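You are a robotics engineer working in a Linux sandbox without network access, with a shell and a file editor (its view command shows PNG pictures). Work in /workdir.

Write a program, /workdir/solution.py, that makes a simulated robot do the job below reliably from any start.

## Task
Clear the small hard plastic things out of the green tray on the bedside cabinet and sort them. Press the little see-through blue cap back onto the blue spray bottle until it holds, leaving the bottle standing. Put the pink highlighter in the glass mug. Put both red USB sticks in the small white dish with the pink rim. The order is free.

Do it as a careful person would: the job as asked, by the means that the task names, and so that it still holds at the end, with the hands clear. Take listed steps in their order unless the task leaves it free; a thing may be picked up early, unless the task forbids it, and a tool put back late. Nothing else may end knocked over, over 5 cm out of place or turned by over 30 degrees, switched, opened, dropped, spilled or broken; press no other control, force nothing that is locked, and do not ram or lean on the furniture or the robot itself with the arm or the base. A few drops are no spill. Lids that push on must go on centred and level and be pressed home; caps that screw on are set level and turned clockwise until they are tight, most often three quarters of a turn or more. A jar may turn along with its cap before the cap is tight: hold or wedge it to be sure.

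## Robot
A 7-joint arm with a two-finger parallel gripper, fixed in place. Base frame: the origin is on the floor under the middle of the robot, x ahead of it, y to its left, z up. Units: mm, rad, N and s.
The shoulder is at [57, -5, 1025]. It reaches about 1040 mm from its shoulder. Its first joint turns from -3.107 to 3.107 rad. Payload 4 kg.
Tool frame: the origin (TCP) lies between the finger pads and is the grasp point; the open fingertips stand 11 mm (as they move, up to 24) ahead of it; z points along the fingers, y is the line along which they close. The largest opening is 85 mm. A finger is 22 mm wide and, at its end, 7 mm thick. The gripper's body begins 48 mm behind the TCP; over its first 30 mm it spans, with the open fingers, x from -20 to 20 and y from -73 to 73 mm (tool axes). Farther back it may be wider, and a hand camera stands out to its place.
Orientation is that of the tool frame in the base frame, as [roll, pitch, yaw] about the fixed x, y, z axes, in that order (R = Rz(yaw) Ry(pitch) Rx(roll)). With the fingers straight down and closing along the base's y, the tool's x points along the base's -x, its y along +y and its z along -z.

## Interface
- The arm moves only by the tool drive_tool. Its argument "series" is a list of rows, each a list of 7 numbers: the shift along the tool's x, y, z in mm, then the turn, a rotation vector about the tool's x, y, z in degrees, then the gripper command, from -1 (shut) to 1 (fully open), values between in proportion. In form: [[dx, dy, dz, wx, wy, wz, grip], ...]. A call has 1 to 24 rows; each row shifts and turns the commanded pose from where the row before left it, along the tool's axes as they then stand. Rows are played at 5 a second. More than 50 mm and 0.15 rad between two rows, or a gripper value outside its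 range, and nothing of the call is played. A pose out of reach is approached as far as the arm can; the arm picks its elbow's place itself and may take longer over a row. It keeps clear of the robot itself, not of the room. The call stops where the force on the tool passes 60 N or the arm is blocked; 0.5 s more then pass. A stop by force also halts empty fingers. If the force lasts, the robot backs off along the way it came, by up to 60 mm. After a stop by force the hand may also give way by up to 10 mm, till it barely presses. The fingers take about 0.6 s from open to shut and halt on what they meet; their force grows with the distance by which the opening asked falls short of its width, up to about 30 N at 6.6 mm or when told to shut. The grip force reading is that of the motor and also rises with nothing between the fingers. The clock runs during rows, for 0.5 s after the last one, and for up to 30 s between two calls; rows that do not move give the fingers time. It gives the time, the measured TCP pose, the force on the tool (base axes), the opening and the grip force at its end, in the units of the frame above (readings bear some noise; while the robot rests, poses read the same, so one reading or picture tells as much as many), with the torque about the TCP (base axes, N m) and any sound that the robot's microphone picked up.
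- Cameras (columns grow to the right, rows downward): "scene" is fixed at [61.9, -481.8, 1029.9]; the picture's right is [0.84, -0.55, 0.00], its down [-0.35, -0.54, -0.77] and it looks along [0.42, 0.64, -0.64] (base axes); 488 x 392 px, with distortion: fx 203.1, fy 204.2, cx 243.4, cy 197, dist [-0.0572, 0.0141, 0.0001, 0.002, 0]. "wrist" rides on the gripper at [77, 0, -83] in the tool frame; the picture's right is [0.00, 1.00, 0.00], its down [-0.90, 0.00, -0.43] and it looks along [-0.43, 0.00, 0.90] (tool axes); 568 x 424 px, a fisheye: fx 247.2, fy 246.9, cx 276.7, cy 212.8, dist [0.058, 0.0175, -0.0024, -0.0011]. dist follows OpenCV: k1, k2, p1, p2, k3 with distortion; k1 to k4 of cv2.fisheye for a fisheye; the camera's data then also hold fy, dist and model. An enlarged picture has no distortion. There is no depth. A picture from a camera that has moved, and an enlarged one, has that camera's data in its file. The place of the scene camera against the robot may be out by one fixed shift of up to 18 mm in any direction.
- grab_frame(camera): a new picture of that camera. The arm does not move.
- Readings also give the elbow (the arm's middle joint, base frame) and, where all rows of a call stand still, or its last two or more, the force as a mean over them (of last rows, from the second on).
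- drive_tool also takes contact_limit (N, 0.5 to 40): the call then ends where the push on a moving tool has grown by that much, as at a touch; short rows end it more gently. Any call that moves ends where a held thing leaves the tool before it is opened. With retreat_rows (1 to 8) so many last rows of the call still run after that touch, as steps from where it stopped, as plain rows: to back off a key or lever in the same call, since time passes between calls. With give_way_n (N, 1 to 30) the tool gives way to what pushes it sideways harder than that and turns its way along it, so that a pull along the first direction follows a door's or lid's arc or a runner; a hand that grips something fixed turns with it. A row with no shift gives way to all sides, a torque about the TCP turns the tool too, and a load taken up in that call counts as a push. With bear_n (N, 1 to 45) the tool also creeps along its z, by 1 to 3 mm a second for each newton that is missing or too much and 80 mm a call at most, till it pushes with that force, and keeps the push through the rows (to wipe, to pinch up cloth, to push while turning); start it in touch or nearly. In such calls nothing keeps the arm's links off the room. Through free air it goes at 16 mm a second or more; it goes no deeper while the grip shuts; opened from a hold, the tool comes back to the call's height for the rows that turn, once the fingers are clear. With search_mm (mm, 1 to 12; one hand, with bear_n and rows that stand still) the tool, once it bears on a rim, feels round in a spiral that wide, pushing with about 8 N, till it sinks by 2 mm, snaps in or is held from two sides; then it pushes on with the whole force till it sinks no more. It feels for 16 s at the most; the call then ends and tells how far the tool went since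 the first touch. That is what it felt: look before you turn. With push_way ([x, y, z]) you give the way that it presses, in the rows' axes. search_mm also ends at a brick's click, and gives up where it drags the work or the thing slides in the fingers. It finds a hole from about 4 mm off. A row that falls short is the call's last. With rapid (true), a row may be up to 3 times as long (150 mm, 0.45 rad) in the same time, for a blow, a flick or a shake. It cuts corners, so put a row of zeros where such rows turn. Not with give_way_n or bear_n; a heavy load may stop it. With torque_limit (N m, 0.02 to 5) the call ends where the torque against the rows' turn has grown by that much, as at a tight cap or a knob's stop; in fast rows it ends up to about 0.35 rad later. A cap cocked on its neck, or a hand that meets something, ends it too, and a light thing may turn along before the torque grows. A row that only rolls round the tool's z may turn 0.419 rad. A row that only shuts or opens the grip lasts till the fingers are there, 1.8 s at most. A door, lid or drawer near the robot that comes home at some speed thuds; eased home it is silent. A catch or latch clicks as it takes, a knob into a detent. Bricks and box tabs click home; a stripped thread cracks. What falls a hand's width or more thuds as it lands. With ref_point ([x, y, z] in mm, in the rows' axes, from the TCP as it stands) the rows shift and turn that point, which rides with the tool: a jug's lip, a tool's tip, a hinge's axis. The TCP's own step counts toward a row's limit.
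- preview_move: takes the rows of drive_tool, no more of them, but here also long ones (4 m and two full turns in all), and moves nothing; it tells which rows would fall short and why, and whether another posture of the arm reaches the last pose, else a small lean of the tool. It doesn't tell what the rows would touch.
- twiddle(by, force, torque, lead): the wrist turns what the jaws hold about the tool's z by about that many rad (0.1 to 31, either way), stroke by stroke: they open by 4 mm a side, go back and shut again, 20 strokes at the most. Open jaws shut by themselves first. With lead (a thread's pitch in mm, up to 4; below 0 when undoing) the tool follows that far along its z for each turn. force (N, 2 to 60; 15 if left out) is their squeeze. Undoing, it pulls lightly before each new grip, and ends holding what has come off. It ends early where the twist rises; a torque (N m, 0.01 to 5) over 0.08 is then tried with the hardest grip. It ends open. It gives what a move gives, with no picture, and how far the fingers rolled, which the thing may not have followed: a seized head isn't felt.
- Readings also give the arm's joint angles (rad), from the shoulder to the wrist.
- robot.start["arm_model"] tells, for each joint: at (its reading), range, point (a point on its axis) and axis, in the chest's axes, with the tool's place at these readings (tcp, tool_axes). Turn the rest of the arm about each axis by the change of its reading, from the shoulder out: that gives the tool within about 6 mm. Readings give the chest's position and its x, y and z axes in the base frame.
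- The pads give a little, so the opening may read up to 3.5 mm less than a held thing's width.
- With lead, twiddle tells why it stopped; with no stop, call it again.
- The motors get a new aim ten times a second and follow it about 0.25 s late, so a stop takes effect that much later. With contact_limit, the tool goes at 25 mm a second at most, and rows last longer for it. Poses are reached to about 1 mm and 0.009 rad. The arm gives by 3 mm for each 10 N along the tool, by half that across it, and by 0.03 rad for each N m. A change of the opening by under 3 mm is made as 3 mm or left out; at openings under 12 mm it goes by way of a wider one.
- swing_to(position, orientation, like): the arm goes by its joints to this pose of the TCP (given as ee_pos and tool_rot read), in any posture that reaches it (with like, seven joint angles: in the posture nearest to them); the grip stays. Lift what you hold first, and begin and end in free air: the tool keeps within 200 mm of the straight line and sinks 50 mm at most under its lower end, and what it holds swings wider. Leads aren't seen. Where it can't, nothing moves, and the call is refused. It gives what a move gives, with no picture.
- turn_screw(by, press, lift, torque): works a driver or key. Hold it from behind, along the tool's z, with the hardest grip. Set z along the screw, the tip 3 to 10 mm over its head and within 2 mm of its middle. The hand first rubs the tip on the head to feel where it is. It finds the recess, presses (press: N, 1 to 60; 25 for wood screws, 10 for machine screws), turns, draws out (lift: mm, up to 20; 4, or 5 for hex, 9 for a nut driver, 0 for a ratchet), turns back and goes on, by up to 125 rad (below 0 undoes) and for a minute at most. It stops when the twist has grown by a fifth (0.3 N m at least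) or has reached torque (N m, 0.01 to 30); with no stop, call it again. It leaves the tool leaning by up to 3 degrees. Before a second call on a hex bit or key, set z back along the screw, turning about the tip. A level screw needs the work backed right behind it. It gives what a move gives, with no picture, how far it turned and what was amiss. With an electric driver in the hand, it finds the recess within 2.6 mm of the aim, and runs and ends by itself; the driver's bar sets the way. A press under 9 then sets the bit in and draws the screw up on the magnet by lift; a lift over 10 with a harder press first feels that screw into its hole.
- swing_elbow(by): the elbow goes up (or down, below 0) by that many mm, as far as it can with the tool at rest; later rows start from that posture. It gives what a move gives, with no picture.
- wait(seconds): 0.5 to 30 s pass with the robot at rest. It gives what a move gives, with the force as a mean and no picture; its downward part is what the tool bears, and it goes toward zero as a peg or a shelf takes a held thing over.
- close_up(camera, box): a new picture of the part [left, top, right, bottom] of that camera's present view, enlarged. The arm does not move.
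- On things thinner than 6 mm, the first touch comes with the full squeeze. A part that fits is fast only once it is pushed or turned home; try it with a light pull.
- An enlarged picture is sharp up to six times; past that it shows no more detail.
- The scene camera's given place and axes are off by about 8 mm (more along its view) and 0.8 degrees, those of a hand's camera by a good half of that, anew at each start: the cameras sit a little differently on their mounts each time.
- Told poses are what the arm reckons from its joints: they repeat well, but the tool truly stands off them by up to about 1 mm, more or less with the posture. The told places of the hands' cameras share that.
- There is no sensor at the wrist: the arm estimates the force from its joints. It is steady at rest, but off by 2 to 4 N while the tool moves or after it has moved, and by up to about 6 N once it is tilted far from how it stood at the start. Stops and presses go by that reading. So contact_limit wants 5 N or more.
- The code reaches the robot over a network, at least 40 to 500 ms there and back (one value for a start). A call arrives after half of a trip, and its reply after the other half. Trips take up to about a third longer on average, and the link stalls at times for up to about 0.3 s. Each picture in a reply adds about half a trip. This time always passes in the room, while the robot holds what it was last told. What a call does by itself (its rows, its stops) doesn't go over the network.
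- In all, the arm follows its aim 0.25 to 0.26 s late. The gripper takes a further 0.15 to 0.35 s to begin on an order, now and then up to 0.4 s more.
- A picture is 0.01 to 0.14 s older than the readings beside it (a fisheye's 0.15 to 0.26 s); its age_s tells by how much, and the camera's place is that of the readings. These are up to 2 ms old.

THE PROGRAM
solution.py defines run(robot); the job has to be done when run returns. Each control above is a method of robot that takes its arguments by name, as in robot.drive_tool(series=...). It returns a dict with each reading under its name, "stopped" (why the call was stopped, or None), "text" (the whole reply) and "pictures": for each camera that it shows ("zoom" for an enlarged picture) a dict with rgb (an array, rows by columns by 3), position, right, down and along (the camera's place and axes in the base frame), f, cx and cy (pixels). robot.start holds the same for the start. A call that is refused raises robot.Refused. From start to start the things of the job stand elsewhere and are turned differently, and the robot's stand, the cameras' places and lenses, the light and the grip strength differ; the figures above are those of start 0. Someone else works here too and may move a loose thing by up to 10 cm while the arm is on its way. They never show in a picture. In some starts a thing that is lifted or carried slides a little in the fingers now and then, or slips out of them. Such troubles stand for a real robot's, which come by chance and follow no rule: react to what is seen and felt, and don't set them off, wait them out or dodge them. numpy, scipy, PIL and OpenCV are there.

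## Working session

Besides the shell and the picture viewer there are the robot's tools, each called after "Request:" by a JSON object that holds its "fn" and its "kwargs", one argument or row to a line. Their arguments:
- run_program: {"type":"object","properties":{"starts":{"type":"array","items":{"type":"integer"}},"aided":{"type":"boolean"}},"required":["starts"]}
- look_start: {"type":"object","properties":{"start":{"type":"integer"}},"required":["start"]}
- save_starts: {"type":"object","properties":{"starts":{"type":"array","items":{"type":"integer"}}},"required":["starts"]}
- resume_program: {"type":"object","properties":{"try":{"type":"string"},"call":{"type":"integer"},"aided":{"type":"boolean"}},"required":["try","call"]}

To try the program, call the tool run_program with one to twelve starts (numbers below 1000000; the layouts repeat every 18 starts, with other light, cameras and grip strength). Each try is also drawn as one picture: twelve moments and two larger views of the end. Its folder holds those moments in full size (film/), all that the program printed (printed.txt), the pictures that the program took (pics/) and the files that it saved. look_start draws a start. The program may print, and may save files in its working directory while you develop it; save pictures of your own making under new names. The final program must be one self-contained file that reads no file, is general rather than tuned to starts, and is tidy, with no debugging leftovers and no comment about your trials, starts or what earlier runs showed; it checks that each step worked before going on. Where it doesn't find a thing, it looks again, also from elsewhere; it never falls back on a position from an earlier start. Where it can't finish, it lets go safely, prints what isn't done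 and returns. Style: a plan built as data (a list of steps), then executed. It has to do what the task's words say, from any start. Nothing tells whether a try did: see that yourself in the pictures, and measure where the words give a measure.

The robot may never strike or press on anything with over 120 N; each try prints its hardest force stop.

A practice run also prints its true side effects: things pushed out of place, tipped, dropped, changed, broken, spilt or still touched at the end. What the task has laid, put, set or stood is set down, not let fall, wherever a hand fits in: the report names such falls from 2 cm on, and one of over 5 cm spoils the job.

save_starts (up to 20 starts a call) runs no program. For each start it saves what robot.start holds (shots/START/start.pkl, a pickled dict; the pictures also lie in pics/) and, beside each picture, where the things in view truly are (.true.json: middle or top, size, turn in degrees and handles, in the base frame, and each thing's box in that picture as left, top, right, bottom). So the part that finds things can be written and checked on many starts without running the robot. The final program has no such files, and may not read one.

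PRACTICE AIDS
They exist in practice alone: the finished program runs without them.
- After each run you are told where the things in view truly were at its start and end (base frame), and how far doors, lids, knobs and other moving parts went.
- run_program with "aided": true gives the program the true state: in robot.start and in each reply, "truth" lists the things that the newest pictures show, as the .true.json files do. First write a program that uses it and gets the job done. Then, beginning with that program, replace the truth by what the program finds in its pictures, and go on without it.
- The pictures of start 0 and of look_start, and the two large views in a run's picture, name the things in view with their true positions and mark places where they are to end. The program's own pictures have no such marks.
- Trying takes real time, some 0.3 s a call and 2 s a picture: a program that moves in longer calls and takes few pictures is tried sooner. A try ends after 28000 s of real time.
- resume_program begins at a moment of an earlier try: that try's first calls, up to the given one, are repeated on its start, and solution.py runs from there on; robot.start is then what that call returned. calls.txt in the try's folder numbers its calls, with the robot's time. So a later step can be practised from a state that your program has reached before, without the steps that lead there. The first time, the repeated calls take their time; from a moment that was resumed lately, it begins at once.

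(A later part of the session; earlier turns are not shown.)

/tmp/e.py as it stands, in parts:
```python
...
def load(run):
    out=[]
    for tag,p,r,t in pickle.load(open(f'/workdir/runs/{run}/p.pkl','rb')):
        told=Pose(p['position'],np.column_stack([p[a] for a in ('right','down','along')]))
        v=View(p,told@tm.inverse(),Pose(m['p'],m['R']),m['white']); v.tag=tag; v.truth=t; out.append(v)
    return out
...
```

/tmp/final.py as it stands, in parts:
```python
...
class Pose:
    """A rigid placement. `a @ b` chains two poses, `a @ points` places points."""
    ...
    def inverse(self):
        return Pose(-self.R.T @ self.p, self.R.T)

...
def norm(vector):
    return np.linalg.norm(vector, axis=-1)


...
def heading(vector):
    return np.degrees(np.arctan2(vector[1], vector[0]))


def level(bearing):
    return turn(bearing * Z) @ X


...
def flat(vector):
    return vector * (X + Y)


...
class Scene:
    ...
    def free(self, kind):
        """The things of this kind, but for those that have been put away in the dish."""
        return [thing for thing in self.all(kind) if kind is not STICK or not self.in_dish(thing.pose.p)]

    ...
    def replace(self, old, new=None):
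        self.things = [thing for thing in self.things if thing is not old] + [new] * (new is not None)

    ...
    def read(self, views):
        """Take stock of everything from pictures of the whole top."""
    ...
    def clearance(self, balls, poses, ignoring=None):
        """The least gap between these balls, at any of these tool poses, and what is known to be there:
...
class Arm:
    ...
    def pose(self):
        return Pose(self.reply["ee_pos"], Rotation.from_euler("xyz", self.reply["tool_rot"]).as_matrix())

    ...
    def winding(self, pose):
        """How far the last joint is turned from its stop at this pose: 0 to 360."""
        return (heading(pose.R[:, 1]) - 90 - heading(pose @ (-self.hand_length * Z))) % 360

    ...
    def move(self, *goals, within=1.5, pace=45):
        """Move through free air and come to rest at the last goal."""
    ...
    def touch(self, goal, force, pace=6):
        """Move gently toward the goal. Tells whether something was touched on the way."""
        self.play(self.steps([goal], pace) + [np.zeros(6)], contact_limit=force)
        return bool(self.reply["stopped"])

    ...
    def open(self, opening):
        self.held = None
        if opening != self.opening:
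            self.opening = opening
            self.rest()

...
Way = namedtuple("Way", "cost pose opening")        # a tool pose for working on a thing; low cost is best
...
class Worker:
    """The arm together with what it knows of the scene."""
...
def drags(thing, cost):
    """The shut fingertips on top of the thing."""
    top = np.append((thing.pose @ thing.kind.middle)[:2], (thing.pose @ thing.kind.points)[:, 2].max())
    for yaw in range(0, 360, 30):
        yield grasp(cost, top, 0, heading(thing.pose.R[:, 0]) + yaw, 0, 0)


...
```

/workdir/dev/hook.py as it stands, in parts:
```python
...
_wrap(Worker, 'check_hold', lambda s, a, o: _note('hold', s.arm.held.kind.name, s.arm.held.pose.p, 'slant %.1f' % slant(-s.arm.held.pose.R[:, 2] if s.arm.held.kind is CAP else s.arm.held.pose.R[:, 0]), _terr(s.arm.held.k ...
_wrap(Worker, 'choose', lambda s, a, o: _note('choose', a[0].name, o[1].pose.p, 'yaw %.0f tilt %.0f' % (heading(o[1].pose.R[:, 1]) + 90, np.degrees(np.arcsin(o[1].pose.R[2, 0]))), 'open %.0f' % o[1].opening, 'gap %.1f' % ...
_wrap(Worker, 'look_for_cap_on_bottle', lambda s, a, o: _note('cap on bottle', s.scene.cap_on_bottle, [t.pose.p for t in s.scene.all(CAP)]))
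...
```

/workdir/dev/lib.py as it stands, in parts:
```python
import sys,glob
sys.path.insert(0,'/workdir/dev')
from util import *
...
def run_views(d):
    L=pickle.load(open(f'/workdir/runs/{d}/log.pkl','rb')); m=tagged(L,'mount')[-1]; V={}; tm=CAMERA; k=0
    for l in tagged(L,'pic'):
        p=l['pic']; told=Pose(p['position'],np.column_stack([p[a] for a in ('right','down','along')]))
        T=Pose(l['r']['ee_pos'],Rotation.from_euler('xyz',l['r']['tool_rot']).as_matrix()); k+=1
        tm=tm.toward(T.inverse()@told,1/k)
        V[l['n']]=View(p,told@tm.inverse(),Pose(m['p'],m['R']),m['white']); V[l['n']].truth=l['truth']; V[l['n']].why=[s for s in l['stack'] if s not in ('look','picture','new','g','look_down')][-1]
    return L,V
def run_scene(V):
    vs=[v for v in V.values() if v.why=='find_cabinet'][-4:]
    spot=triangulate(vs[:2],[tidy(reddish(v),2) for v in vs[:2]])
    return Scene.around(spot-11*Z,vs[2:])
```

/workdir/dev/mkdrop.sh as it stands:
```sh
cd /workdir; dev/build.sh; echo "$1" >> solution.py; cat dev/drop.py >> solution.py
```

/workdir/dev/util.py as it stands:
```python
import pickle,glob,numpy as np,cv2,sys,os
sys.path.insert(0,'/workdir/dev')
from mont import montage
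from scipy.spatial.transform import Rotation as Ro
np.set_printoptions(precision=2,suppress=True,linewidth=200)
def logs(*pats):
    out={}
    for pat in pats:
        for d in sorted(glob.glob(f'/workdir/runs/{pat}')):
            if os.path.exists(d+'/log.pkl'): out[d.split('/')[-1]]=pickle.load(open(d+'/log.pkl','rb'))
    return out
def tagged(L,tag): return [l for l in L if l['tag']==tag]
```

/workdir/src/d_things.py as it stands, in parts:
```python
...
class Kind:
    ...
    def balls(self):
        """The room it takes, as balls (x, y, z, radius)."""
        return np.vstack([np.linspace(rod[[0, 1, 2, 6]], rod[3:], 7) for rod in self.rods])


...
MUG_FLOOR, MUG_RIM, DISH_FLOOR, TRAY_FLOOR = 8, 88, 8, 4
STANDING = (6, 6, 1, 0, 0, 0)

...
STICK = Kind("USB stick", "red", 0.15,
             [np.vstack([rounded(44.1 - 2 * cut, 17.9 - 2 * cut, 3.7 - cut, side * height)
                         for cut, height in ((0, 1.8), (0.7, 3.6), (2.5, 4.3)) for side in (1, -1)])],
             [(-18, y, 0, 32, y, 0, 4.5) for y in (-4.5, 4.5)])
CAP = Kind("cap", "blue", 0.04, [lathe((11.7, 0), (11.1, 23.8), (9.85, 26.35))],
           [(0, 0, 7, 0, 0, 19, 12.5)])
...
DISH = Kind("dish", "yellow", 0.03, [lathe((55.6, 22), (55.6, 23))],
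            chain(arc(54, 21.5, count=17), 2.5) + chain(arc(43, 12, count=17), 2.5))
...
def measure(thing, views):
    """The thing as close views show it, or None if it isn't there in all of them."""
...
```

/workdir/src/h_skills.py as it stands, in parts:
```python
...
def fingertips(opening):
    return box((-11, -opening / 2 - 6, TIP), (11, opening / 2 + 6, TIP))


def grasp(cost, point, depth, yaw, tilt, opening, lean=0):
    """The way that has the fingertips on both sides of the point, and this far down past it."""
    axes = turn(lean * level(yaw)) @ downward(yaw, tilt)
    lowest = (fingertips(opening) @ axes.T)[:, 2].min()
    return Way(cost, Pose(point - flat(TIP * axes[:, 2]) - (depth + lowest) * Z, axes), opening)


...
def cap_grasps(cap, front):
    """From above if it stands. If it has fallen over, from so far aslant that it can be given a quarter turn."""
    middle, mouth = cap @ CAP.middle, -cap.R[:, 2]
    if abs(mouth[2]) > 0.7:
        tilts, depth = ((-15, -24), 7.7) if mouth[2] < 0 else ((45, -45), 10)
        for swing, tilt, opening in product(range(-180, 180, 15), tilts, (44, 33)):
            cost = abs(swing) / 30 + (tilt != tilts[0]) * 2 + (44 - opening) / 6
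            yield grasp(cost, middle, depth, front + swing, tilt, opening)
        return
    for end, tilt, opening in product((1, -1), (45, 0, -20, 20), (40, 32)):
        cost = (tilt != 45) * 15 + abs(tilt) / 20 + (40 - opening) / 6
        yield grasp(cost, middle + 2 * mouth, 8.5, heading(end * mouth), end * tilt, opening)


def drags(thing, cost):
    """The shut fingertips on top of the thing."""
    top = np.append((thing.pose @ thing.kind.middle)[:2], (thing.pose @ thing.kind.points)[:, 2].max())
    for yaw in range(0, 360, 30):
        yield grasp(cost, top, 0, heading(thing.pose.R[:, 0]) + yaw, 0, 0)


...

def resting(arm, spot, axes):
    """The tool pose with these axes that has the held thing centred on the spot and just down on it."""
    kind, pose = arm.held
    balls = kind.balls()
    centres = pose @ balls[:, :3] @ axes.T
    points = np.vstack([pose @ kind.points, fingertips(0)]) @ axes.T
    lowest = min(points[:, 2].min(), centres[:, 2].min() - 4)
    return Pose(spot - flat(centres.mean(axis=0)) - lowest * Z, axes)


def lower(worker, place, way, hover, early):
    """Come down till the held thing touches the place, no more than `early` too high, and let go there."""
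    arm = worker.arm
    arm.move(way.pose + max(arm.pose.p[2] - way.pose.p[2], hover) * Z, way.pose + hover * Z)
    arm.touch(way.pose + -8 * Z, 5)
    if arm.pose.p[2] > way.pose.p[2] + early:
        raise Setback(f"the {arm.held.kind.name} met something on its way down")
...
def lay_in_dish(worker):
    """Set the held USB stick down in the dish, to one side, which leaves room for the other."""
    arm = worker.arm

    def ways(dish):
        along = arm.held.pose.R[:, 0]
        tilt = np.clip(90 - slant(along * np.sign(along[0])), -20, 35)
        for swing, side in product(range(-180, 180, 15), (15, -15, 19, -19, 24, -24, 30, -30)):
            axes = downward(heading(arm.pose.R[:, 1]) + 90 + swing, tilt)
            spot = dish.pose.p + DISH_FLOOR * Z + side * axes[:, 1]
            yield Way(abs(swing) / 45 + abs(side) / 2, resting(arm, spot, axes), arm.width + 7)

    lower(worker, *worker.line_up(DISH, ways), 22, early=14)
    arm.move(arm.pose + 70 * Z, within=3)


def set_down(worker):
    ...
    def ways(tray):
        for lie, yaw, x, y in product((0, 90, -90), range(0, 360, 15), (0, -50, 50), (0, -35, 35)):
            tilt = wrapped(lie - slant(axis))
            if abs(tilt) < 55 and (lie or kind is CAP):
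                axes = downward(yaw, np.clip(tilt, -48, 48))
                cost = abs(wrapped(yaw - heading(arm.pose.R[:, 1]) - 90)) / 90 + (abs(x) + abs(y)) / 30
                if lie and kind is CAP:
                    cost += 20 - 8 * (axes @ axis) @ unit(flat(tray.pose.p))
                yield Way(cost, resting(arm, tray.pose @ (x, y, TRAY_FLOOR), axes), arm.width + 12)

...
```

View /tmp/a.png

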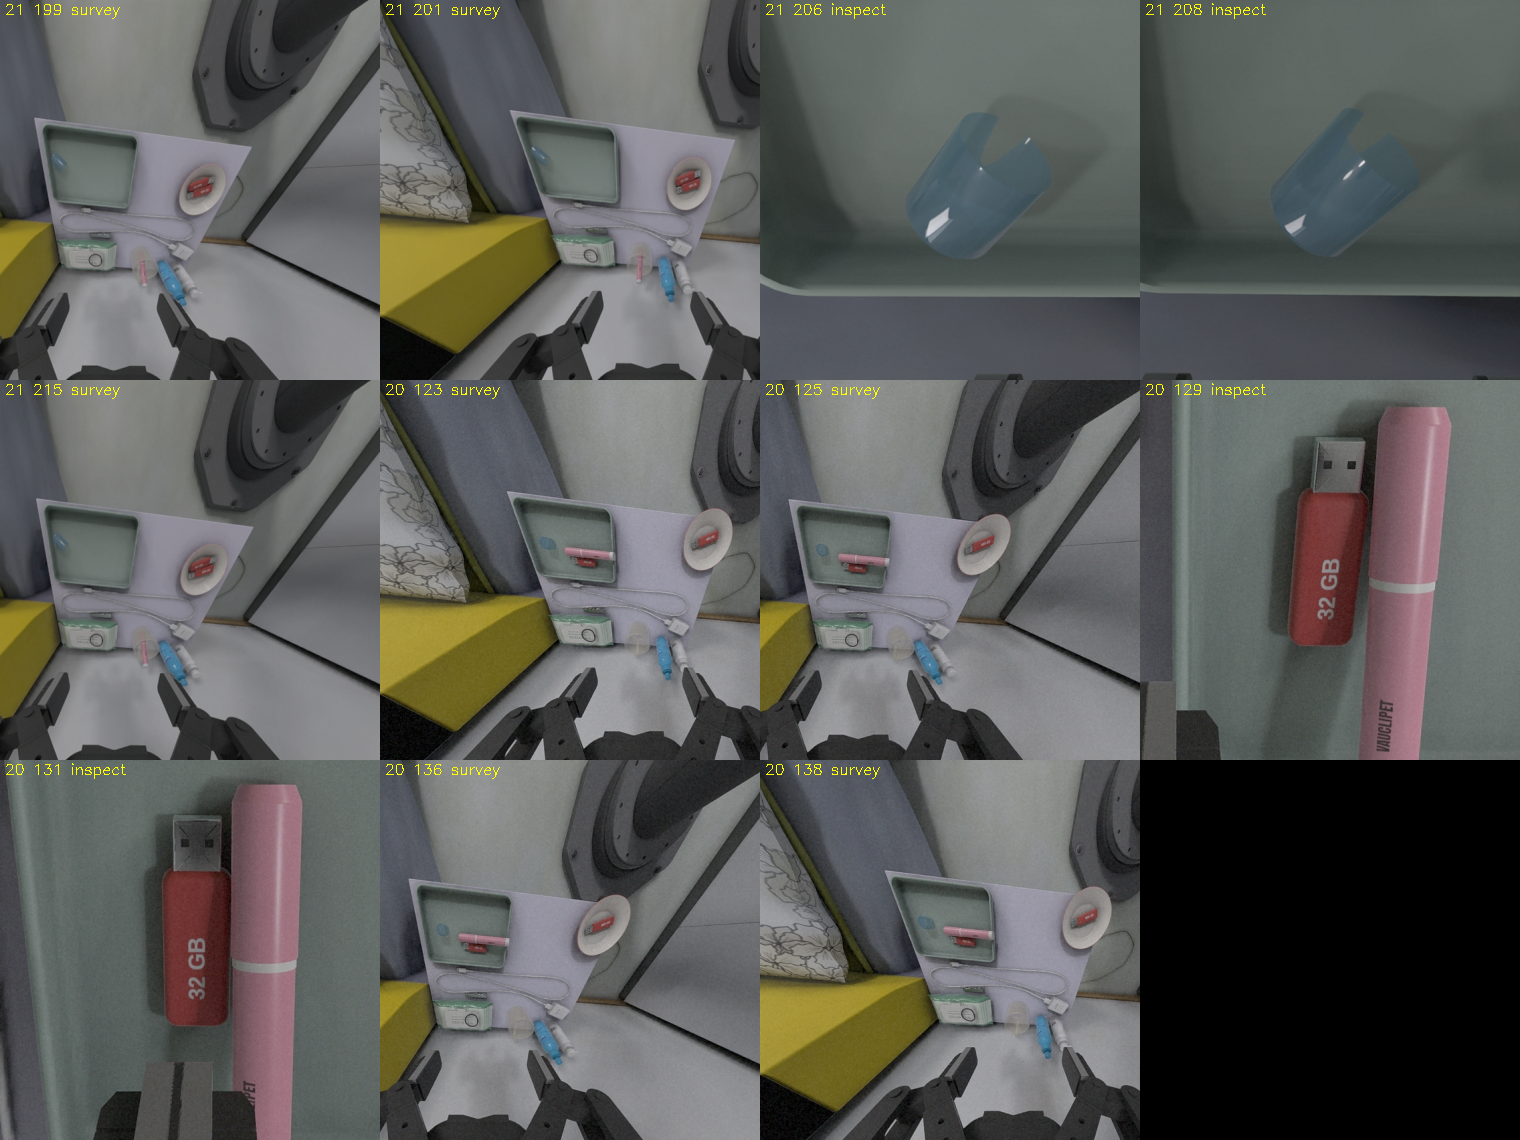

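```bash
cd /workdir && ls shots | head -30; cat >> dev/lib.py <<'E'
class FakeRobot:
    def __init__(s,n=0): s.start=pickle.load(open(f'/workdir/shots/{n}/start.pkl','rb')); s.Refused=ValueError
def worker_at(d,calls):
    L,V=run_views(d); w=Worker(FakeRobot()); w.scene=run_scene(V)
    first=[v for v in V.values() if v.why=='survey'][:2]
    w.scene.read(first); w.scene.read([V[c] for c in calls]); return w,L,V
E
cat > /tmp/t3.py <<'E'
import sys; sys.path.insert(0,'/workdir/dev')
from lib import *
np.set_printoptions(precision=1,suppress=True)
for d,sv,iv,kind,gr in (('021_start21',(199,201),(206,208),CAP,cap_grasps),('021_start20',(123,125),(129,131),STICK,stick_grasps)):
    w,L,V=worker_at(d,sv); t=w.scene.free(kind)[0]; s=measure(t,[V[i] for i in iv]); w.scene.replace(t,s)
    print(d,s.pose.p,s.pose.R,w.arm.span,w.arm.hand_length)
    for way in list(drags(s,30))+(list(gr(s.pose,w.scene.front)) if kind is CAP else []):
        wr=way.pose@(-w.arm.hand_length*Z)
        desc=[way.pose + share * 65 * Z for share in (0, 0.1, 0.22, 0.4, 0.62, 1)]
        print('cost %.1f'%way.cost,'reach %.0f'%(w.arm.span-12-norm(wr-w.arm.shoulder)),'wind %.0f'%w.arm.winding(way.pose),'gap %.1f'%w.scene.clearance(w.balls(way.opening),desc,s))
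E
python3 /tmp/t3.py
```

```text
0
1
10
11
12
13
14
15
16
17
2
3
4
5
6
7
8
9
021_start21 [ 756.8 -124.1  487.3] [[ 0.   1.   0.1]
 [-0.   0.1 -1. ]
 [-1.   0.   0. ]] 735.1540447297546 309.50003231017604
cost 30.0 reach -15 wind 156 gap -18.3
cost 30.0 reach -15 wind 186 gap -0.9
cost 30.0 reach -15 wind 216 gap 12.1
cost 30.0 reach -15 wind 246 gap 10.2
cost 30.0 reach -15 wind 276 gap 12.5
cost 30.0 reach -15 wind 306 gap 11.9
cost 30.0 reach -15 wind 336 gap 12.0
cost 30.0 reach -15 wind 6 gap 12.1
cost 30.0 reach -15 wind 36 gap 12.1
cost 30.0 reach -15 wind 66 gap 10.2
cost 30.0 reach -15 wind 96 gap 6.9
cost 30.0 reach -15 wind 126 gap -15.5
cost 2.2 reach -139 wind 300 gap -145.4
cost 3.6 reach -139 wind 300 gap -145.4
cost 15.0 reach -20 wind 285 gap -3.1
cost 16.3 reach -20 wind 285 gap -0.7
cost 16.0 reach -5 wind 276 gap -0.5
cost 17.3 reach -5 wind 276 gap 1.5
cost 16.0 reach -61 wind 293 gap -52.4
cost 17.3 reach -61 wind 293 gap -52.4
cost 2.2 reach -139 wind 120 gap -145.4
cost 3.6 reach -139 wind 120 gap -145.4
cost 15.0 reach -20 wind 105 gap -3.1
cost 16.3 reach -20 wind 105 gap -0.7
cost 16.0 reach -5 wind 96 gap -0.5
cost 17.3 reach -5 wind 96 gap 1.5
cost 16.0 reach -61 wind 113 gap -52.4
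cost 17.3 reach -61 wind 113 gap -52.4
021_start20 [679.3 -72.7 479.1] [[ 0.7  0.7 -0. ]
 [-0.7  0.7  0. ]
 [ 0.  -0.   1. ]] 735.1540447297546 309.50003231017604
cost 30.0 reach 64 wind 141 gap -0.1
cost 30.0 reach 64 wind 171 gap -1.0
cost 30.0 reach 64 wind 201 gap -2.5
cost 30.0 reach 64 wind 231 gap -1.8
cost 30.0 reach 64 wind 261 gap -2.5
cost 30.0 reach 64 wind 291 gap -1.0
cost 30.0 reach 64 wind 321 gap -0.1
cost 30.0 reach 64 wind 351 gap -1.0
cost 30.0 reach 64 wind 21 gap -2.5
cost 30.0 reach 64 wind 51 gap -1.8
cost 30.0 reach 64 wind 81 gap -2.5
cost 30.0 reach 64 wind 111 gap -1.0
```

```bash
cd /workdir && cat > /tmp/t4.py <<'E'
import sys; sys.path.insert(0,'/workdir/dev')
from lib import *
np.set_printoptions(precision=1,suppress=True)
for d in ('021_start20','021_start21','021_start22','021_start23'):
    L,V=run_views(d); sc=run_scene(V); last=None
    for n,v in V.items():
        for t in v.truth or []:
            if t['name']=='trinket dish':
                c=np.array(t['centre'])
                if last is None or norm(c-last)>1.5: print(d,n,v.why,c,sc.top.inverse()@c,sc.length,sc.width); last=c
E
python3 /tmp/t4.py; grep -c "cap slipped" runs/*/notes.txt | grep -v ":0"; grep -h "slipped" runs/0[01]*/printed.txt runs/020*/printed.txt | sort | uniq -c
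```

```text
021_start20 4 calibrate [432.  86. 484.] [-194.4 -124.8    8.9] 481.5397033691406 373.3523864746094
021_start20 345 confirm [435.  89. 491.] [-194.4 -120.6   15.9] 481.5397033691406 373.3523864746094
021_start20 351 survey [433.  89. 484.] [-195.8 -122.     8.9] 481.5397033691406 373.3523864746094
021_start20 364 confirm [434.  93. 491.] [-197.9 -118.5   15.9] 481.5397033691406 373.3523864746094
021_start20 370 survey [433.  93. 484.] [-198.6 -119.2    8.9] 481.5397033691406 373.3523864746094
021_start20 382 confirm [436.  97. 492.] [-199.4 -114.2   16.9] 481.5397033691406 373.3523864746094
021_start20 395 survey [434.  96. 484.] [-200.1 -116.4    8.9] 481.5397033691406 373.3523864746094
021_start20 418 confirm [435. 102. 490.] [-203.6 -111.4   14.9] 481.5397033691406 373.3523864746094
021_start20 425 survey [435. 100. 484.] [-202.2 -112.8    8.9] 481.5397033691406 373.3523864746094
021_start21 4 calibrate [528. 124. 484.] [-153.9  -77.5   11.3] 479.41839599609375 375.47369384765625
021_start21 140 confirm [533. 129. 494.] [-153.9  -70.5   21.3] 479.41839599609375 375.47369384765625
021_start21 144 survey [531. 129. 484.] [-155.3  -71.9   11.3] 479.41839599609375 375.47369384765625
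021_start21 155 confirm [533. 133. 492.] [-156.7  -67.6   19.3] 479.41839599609375 375.47369384765625
021_start21 160 survey [530. 132. 484.] [-158.1  -70.5   11.3] 479.41839599609375 375.47369384765625
021_start21 172 confirm [529. 127. 485.] [-155.3  -74.7   12.3] 479.41839599609375 375.47369384765625
021_start22 4 calibrate [421. 141. 484.] [-191.   -90.8    9.6] 477.2970275878906 375.47369384765625
021_start22 177 confirm [421. 143. 486.] [-192.4  -89.4   11.6] 477.2970275878906 375.47369384765625
021_start22 184 survey [421. 143. 484.] [-192.4  -89.4    9.6] 477.2970275878906 375.47369384765625
021_start23 4 calibrate [448.  24. 484.] [-140.3 -103.3    9.9] 477.2970275878906 375.47369384765625
021_start23 148 confirm [447.  26. 484.] [-142.5 -102.6    9.9] 477.2970275878906 375.47369384765625
021_start23 154 survey [447.  28. 484.] [-143.9 -101.2    9.9] 477.2970275878906 375.47369384765625
runs/021_start20/notes.txt:2
runs/021_start21/notes.txt:2
runs/021_start22/notes.txt:2
runs/021_start23/notes.txt:2
```

```bash
cd /workdir && ls runs/020_start13; grep -c "left the tool" runs/*/notes.txt runs/*/printed.txt | grep -v ":0"; grep -h -i "setback" runs/*/printed.txt | cut -c1-80 | sed 's/\[[0-9]*\]//' | sort | uniq -c | sort -rn | head -20
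```

```text
calls.txt
film
film.png
log.pkl
notes.txt
pics
printed.txt
solution.py
runs/005_start7/printed.txt:1
runs/010_start12/printed.txt:2
     20 Setback: there is no room for the hand at the USB stick.
     12 Setback: there is no room for the hand at the mug.
     12 Setback: the cap did not pass over the spray button.
     11 Setback: there is no room for the hand at the cap.
      8 Setback: the highlighter met something on its way down.
      8 Setback: the USB stick slipped out of the fingers.
      7 Setback: the highlighter slipped out of the fingers.
      5 Setback: the dish is no longer where it was.
      4 Setback: the cap slipped out of the fingers.
      3 Setback: the fingers met something above the USB stick.
      2 Setback: the USB stick is no longer where it was.
      1 Setback: the fingers did not close on the USB stick.
```

```bash
cd /workdir && grep -c "slipped" runs/*/printed.txt | grep -v ":0"; grep "left the tool" runs/010_start12/printed.txt | cut -c1-200; python3 - <<'E'
import re
p='/workdir/src/h_skills.py'; s=open(p).read()

s=s.replace('''    for end, tilt, opening in product((1, -1), (45, 0, -20, 20), (40, 32)):
        cost = (tilt != 45) * 15 + abs(tilt) / 20 + (40 - opening) / 6
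        yield grasp(cost, middle + 2 * mouth, 8.5, heading(end * mouth), end * tilt, opening)
''','''    for end, tilt, lean, opening in product((1, -1), (45, 0, -20, 20), (0, -8, 8), (40, 32)):
        cost = (tilt != 45) * 15 + abs(tilt) / 20 + abs(lean) / 2 + (40 - opening) / 6
        yield grasp(cost, middle + 2 * mouth, 8.5, heading(end * mouth), end * tilt, opening, lean)
''')
s=s.replace('''    for yaw in range(0, 360, 30):
        yield grasp(cost, top, 0, heading(thing.pose.R[:, 0]) + yaw, 0, 0)
''','''    for swing, tilt, side in product(range(0, 360, 30), (0, -20), (0, -3, 3)):
        yaw = heading(thing.pose.R[:, 0]) + swing
        spot = top + tilt / 3 * level(yaw) + side * level(yaw + 90)
        yield grasp(cost + abs(tilt) / 4 + abs(side), spot, 0, yaw, tilt, 0)
''')
s=s.replace('''def resting(arm, spot, axes):
    """The tool pose with these axes that has the held thing centred on the spot and just down on it."""
    kind, pose = arm.held
    balls = kind.balls()
    centres = pose @ balls[:, :3] @ axes.T
    points = np.vstack([pose @ kind.points, fingertips(0)]) @ axes.T
    lowest = min(points[:, 2].min(), centres[:, 2].min() - 4)
    return Pose(spot - flat(centres.mean(axis=0)) - lowest * Z, axes)


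def lower(worker, place, way, hover, early):
    """Come down till the held thing touches the place, no more than `early` too high, and let go there."""
    arm = worker.arm
    arm.move(way.pose + max(arm.pose.p[2] - way.pose.p[2], hover) * Z, way.pose + hover * Z)
    arm.touch(way.pose + -8 * Z, 5)
''','''def resting(arm, place, offset, axes):
    """The tool pose with these axes that has the held thing just down on the floor of the dish or tray,
    this far off its middle."""
    kind, pose = arm.held
    centres = pose @ kind.balls()[:, :3] @ axes.T
    points = np.vstack([pose @ kind.points @ axes.T, centres - 4 * Z, fingertips(arm.width) @ axes.T])
    aside = offset - flat(centres.mean(axis=0))
    floor = np.interp(norm(flat(points + aside)), *DISH_INSIDE) if place.kind is DISH else TRAY_FLOOR
    return Pose(place.pose.p + aside + np.max(floor - points[:, 2]) * Z, axes)


def lower(worker, place, way, hover, early):
    """Bring the held thing down onto the place and let go, unless it is stopped more than `early` too high.

    The mug and the tray are felt for; the dish is not pressed on, as that would tip it.
    """
    arm = worker.arm
    arm.move(way.pose + max(arm.pose.p[2] - way.pose.p[2], hover) * Z, way.pose + hover * Z)
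    arm.touch(way.pose if place.kind is DISH else way.pose + -8 * Z, 5)
''')
s=s.replace('''            spot = dish.pose.p + DISH_FLOOR * Z + side * axes[:, 1]
            yield Way(abs(swing) / 45 + abs(side) / 2, resting(arm, spot, axes), arm.width + 7)
''','''            yield Way(abs(swing) / 45 + abs(side) / 2, resting(arm, dish, side * axes[:, 1], axes), arm.width + 7)
''')
s=s.replace('''resting(arm, tray.pose @ (x, y, TRAY_FLOOR), axes)''','''resting(arm, tray, tray.pose.R @ (x, y, 0), axes)''')
open(p,'w').write(s)
p='/workdir/src/d_things.py'; s=open(p).read()
s=s.replace('''STANDING = (6''','''DISH_INSIDE = (32, 55), (DISH_FLOOR, 23)                 # radii and heights
STANDING = (6''')
open(p,'w').write(s)
E
python3 /tmp/t3.py | awk '$4>0 && $8>1 || /start/' | head -40
cat > /tmp/t5.py <<'E'
import sys; sys.path.insert(0,'/workdir/dev')
from lib import *
np.set_printoptions(precision=1,suppress=True)
for d in sorted(glob.glob('/workdir/runs/020*')):
    for line in open(d+'/notes.txt'):
        if 'choose dish' in line or 'confirm dish' in line or ('drive_tool' in line and prev.count('choose dish')): print(d[-7:],line[:170].rstrip())
        prev=line
E
python3 /tmp/t5.py | head -50
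```

```text
runs/021_start20/printed.txt:7
runs/021_start21/printed.txt:4
runs/021_start22/printed.txt:4
runs/021_start23/printed.txt:4
   pen ['stopped in row 3: the held thing left the tool; the commanded pose is '] 0.6 [ 0.74  1.53  0.71  1.77  0.49 -0.21 -2.  ]
   usbheld ['stopped in row 3: the held thing left the tool; the commanded pose is '] 176.5 [ 0.11  1.24  0.12  1.69  0.52  0.09 -1.39]
021_start21 [ 756.8 -124.1  487.3] [[ 0.   1.   0.1]
cost 35.0 reach 36 wind 299 gap 11.9
cost 38.0 reach 34 wind 299 gap 11.3
cost 38.0 reach 39 wind 299 gap 12.6
cost 35.0 reach 73 wind 332 gap 11.9
cost 38.0 reach 72 wind 332 gap 12.3
cost 38.0 reach 74 wind 333 gap 11.6
cost 35.0 reach 82 wind 7 gap 12.7
cost 38.0 reach 83 wind 7 gap 14.1
cost 38.0 reach 82 wind 7 gap 11.5
cost 35.0 reach 60 wind 41 gap 15.9
cost 38.0 reach 62 wind 41 gap 18.2
cost 38.0 reach 58 wind 42 gap 13.8
cost 35.0 reach 14 wind 74 gap 5.7
cost 38.0 reach 17 wind 74 gap 8.6
cost 38.0 reach 12 wind 74 gap 2.8
cost 21.3 reach 36 wind 277 gap 3.4
cost 21.3 reach 36 wind 97 gap 3.4
021_start20 [679.3 -72.7 479.1] [[ 0.7  0.7 -0. ]
cost 33.0 reach 62 wind 141 gap 2.7
cost 33.0 reach 64 wind 171 gap 1.5
cost 33.0 reach 61 wind 291 gap 1.5
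cost 33.0 reach 62 wind 321 gap 2.7
cost 38.0 reach 131 wind 314 gap 3.5
cost 33.0 reach 64 wind 351 gap 1.5
cost 35.0 reach 157 wind 349 gap 1.8
cost 38.0 reach 157 wind 349 gap 4.0
cost 35.0 reach 151 wind 25 gap 2.7
cost 38.0 reach 152 wind 24 gap 4.1
cost 38.0 reach 150 wind 25 gap 1.2
cost 35.0 reach 116 wind 59 gap 3.8
cost 38.0 reach 119 wind 58 gap 3.8
cost 38.0 reach 114 wind 59 gap 3.8
cost 35.0 reach 66 wind 90 gap 2.7
cost 38.0 reach 69 wind 90 gap 1.2
cost 38.0 reach 63 wind 90 gap 4.1
cost 33.0 reach 61 wind 111 gap 1.5
cost 35.0 reach 15 wind 119 gap 1.8
cost 38.0 reach 13 wind 119 gap 4.0
start13 [63] choose dish [516.2 142.9 508.5] yaw 135 tilt 14 open 25 gap 40.2
start13 [68] choose dish [514.8 142.9 506.6] yaw 135 tilt 12 open 25 gap 38.5
start13 [70]     drive_tool {'contact_limit': 5} stopped in row 7: the force on the tool chang [] [515.2 141.8 511.2] [-1.6 -2.1 -0.4] 18.1
start13 [71] confirm dish True 0.82 [-0.3  0.5  0.7] off: ['0.14', '0.15', '0.07', '0.08', '0.17', '0.18']
start13 [94] choose dish [491.5 119.2 509.3] yaw 135 tilt 14 open 25 gap 2.4
start13 [99] choose dish [491.7 119.1 507.5] yaw 135 tilt 15 open 25 gap 2.2
start13 [101]     drive_tool {'contact_limit': 5} stopped in row 6: the force on the tool chang [] [491.8 119.1 513.9] [-2.5 -1.8 -1.6] 18.1
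start13 [102] confirm dish True 0.85 [-0.3 -0.6 -0. ] off: ['0.21', '0.13', '0.09', '0.08', '0.11', '0.18']
start14 [83] choose dish [502.5 163.6 506.9] yaw 135 tilt 15 open 25 gap 40.5
start14 [88] choose dish [501.6 165.7 506.5] yaw 135 tilt 13 open 25 gap 40.4
start14 [90]     drive_tool {'contact_limit': 5} stopped in row 7: the force on the tool chang [] [501.7 165.3 510.9] [ 1.  -2.   3.8] 18.0
start14 [91] confirm dish True 0.56 [0.4 1.5 1. ] off: ['0.11', '0.18', '0.07', '0.15', '0.18', '0.20']
start14 [265] choose dish [477.2 142.3 507.1] yaw 135 tilt 15 open 25 gap 3.2
start14 [270] choose dish [473.6 141.3 506.4] yaw 136 tilt 12 open 25 gap 5.6
start14 [272]     drive_tool {'contact_limit': 5} stopped in row 6: the force on the tool chang [] [474.1 141.3 515.3] [ 1.9 -1.6  1.8] 18.0
start14 [273] confirm dish True 0.61 [-2.4 -0.4  0.8] off: ['0.23', '0.25', '0.15', '0.14', '0.16', '0.27']
start15 [70] choose dish [502.3  93.6 507.3] yaw 135 tilt 16 open 25 gap 40.3
start15 [75] choose dish [502.6  96.4 505.7] yaw 135 tilt 13 open 25 gap 38.9
start15 [77]     drive_tool {'contact_limit': 5} stopped in row 6: the force on the tool chang [] [503.   95.9 510.7] [ 1.  -1.7  4.7] 18.0
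start15 [78] confirm dish True 0.79 [-0.1 -0.7  1.2] off: ['0.23', '0.16', '0.15', '0.11', '0.18', '0.20']
start15 [100] choose dish [477.8  70.2 508. ] yaw 135 tilt 15 open 25 gap 2.4
start15 [105] choose dish [475.6  68.2 506.3] yaw 135 tilt 15 open 25 gap 4.4
start15 [107]     drive_tool {'contact_limit': 5} stopped in row 5: the force on the tool chang [] [476.3  68.3 515.6] [ 1.  -0.7  3.3] 18.0
start15 [108] confirm dish True 0.83 [ 0.1 -0.3  0.2] off: ['0.17', '0.18', '0.18', '0.11', '0.20', '0.31']
start16 [60] choose dish [493.5  68.4 509. ] yaw 135 tilt 14 open 25 gap 41.6
start16 [65] choose dish [494.1  70.8 507.4] yaw 135 tilt 12 open 25 gap 40.2
start16 [67]     drive_tool {'contact_limit': 5} stopped in row 6: the force on the tool chang [] [495.1  70.7 513.4] [ 0.6 -1.7  2.4] 18.0
start16 [68] confirm dish True 0.70 [-0.   0.1  0.9] off: ['0.13', '0.10', '0.13', '0.08', '0.18', '0.15']
start16 [93] choose dish [467.6  41.5 507.7] yaw 135 tilt 15 open 25 gap 5.7
start16 [98] choose dish [468.3  43.5 506.1] yaw 135 tilt 13 open 25 gap 3.4
start16 [100]     drive_tool {'contact_limit': 5} stopped in row 6: the force on the tool chang [] [469.   43.2 514.5] [1.2 0.4 0.7] 18.0
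start16 [101] confirm dish True 0.83 [-1.5 -0.   0.2] off: ['0.20', '0.11', '0.14', '0.06', '0.16', '0.21']
start19 [61] choose dish [512.1 -16.1 511.9] yaw -45 tilt 18 open 25 gap 45.0
start19 [66] choose dish [512.3 -14.  511. ] yaw -45 tilt 18 open 25 gap 44.1
start19 [68]     drive_tool {'contact_limit': 5} stopped in row 8: the force on the tool chang [] [512.1 -13.9 509.6] [-1.   0.3 -0.4] 18.0
start19 [69] confirm dish True 0.80 [-2.   0.3 -0. ] off: ['0.10', '0.11', '0.10', '0.08', '0.15', '0.10']
start19 [90] choose dish [534.4   8.  507.6] yaw -45 tilt 10 open 25 gap 3.8
start19 [95] choose dish [533.6   9.7 507.4] yaw -45 tilt 11 open 25 gap 4.6
start19 [97]     drive_tool {'contact_limit': 5} stopped in row 6: the force on the tool chang [] [534.2   9.  513.4] [-0.4 -0.4  2.6] 18.0
start19 [98] confirm dish True 0.85 [0.6 1.  0.8] off: ['0.08', '0.08', '0.08', '0.11', '0.11', '0.07']
start24 [62] choose dish [483.8  48.4 507.5] yaw -45 tilt 9 open 25 gap 41.5
start24 [67] choose dish [483.   52.6 506.7] yaw -45 tilt 10 open 25 gap 40.7
start24 [69]     drive_tool {'contact_limit': 5} stopped in row 7: the force on the tool chang [] [483.6  52.4 512. ] [ 1.2  1.2 -0.2] 17.9
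start24 [70] confirm dish True 0.82 [-2.  -0.   0.3] off: ['0.15', '0.13', '0.11', '0.15', '0.10', '0.13']
start24 [90] choose dish [506.   72.7 508. ] yaw -45 tilt 9 open 25 gap 3.4
start24 [95] choose dish [504.7  76.  507.4] yaw -45 tilt 10 open 25 gap 4.7
start24 [97]     drive_tool {'contact_limit': 5} stopped in row 6: the force on the tool chang [] [504.4  75.7 513.5] [-0.3  1.   2.2] 17.9
start24 [98] confirm dish True 0.80 [0.2 0.8 0.8] off: ['0.10', '0.16', '0.18', '0.23', '0.18', '0.05']
```

```bash
cd /workdir && sed -i 's/DISH_INSIDE = (32, 55), (DISH_FLOOR, 23) /DISH_INSIDE = (27, 50), (DISH_FLOOR, 23) /' src/d_things.py && sed -i 's/lower(worker, \*worker.line_up(DISH, ways), 22, early=14)/lower(worker, *worker.line_up(DISH, ways), 20, early=10)/' src/h_skills.py && bash dev/mkdrop.sh "SEED=2; SHARE=0.9; BUDGET={'cap':1}"
```

```text
1349 solution.py
```

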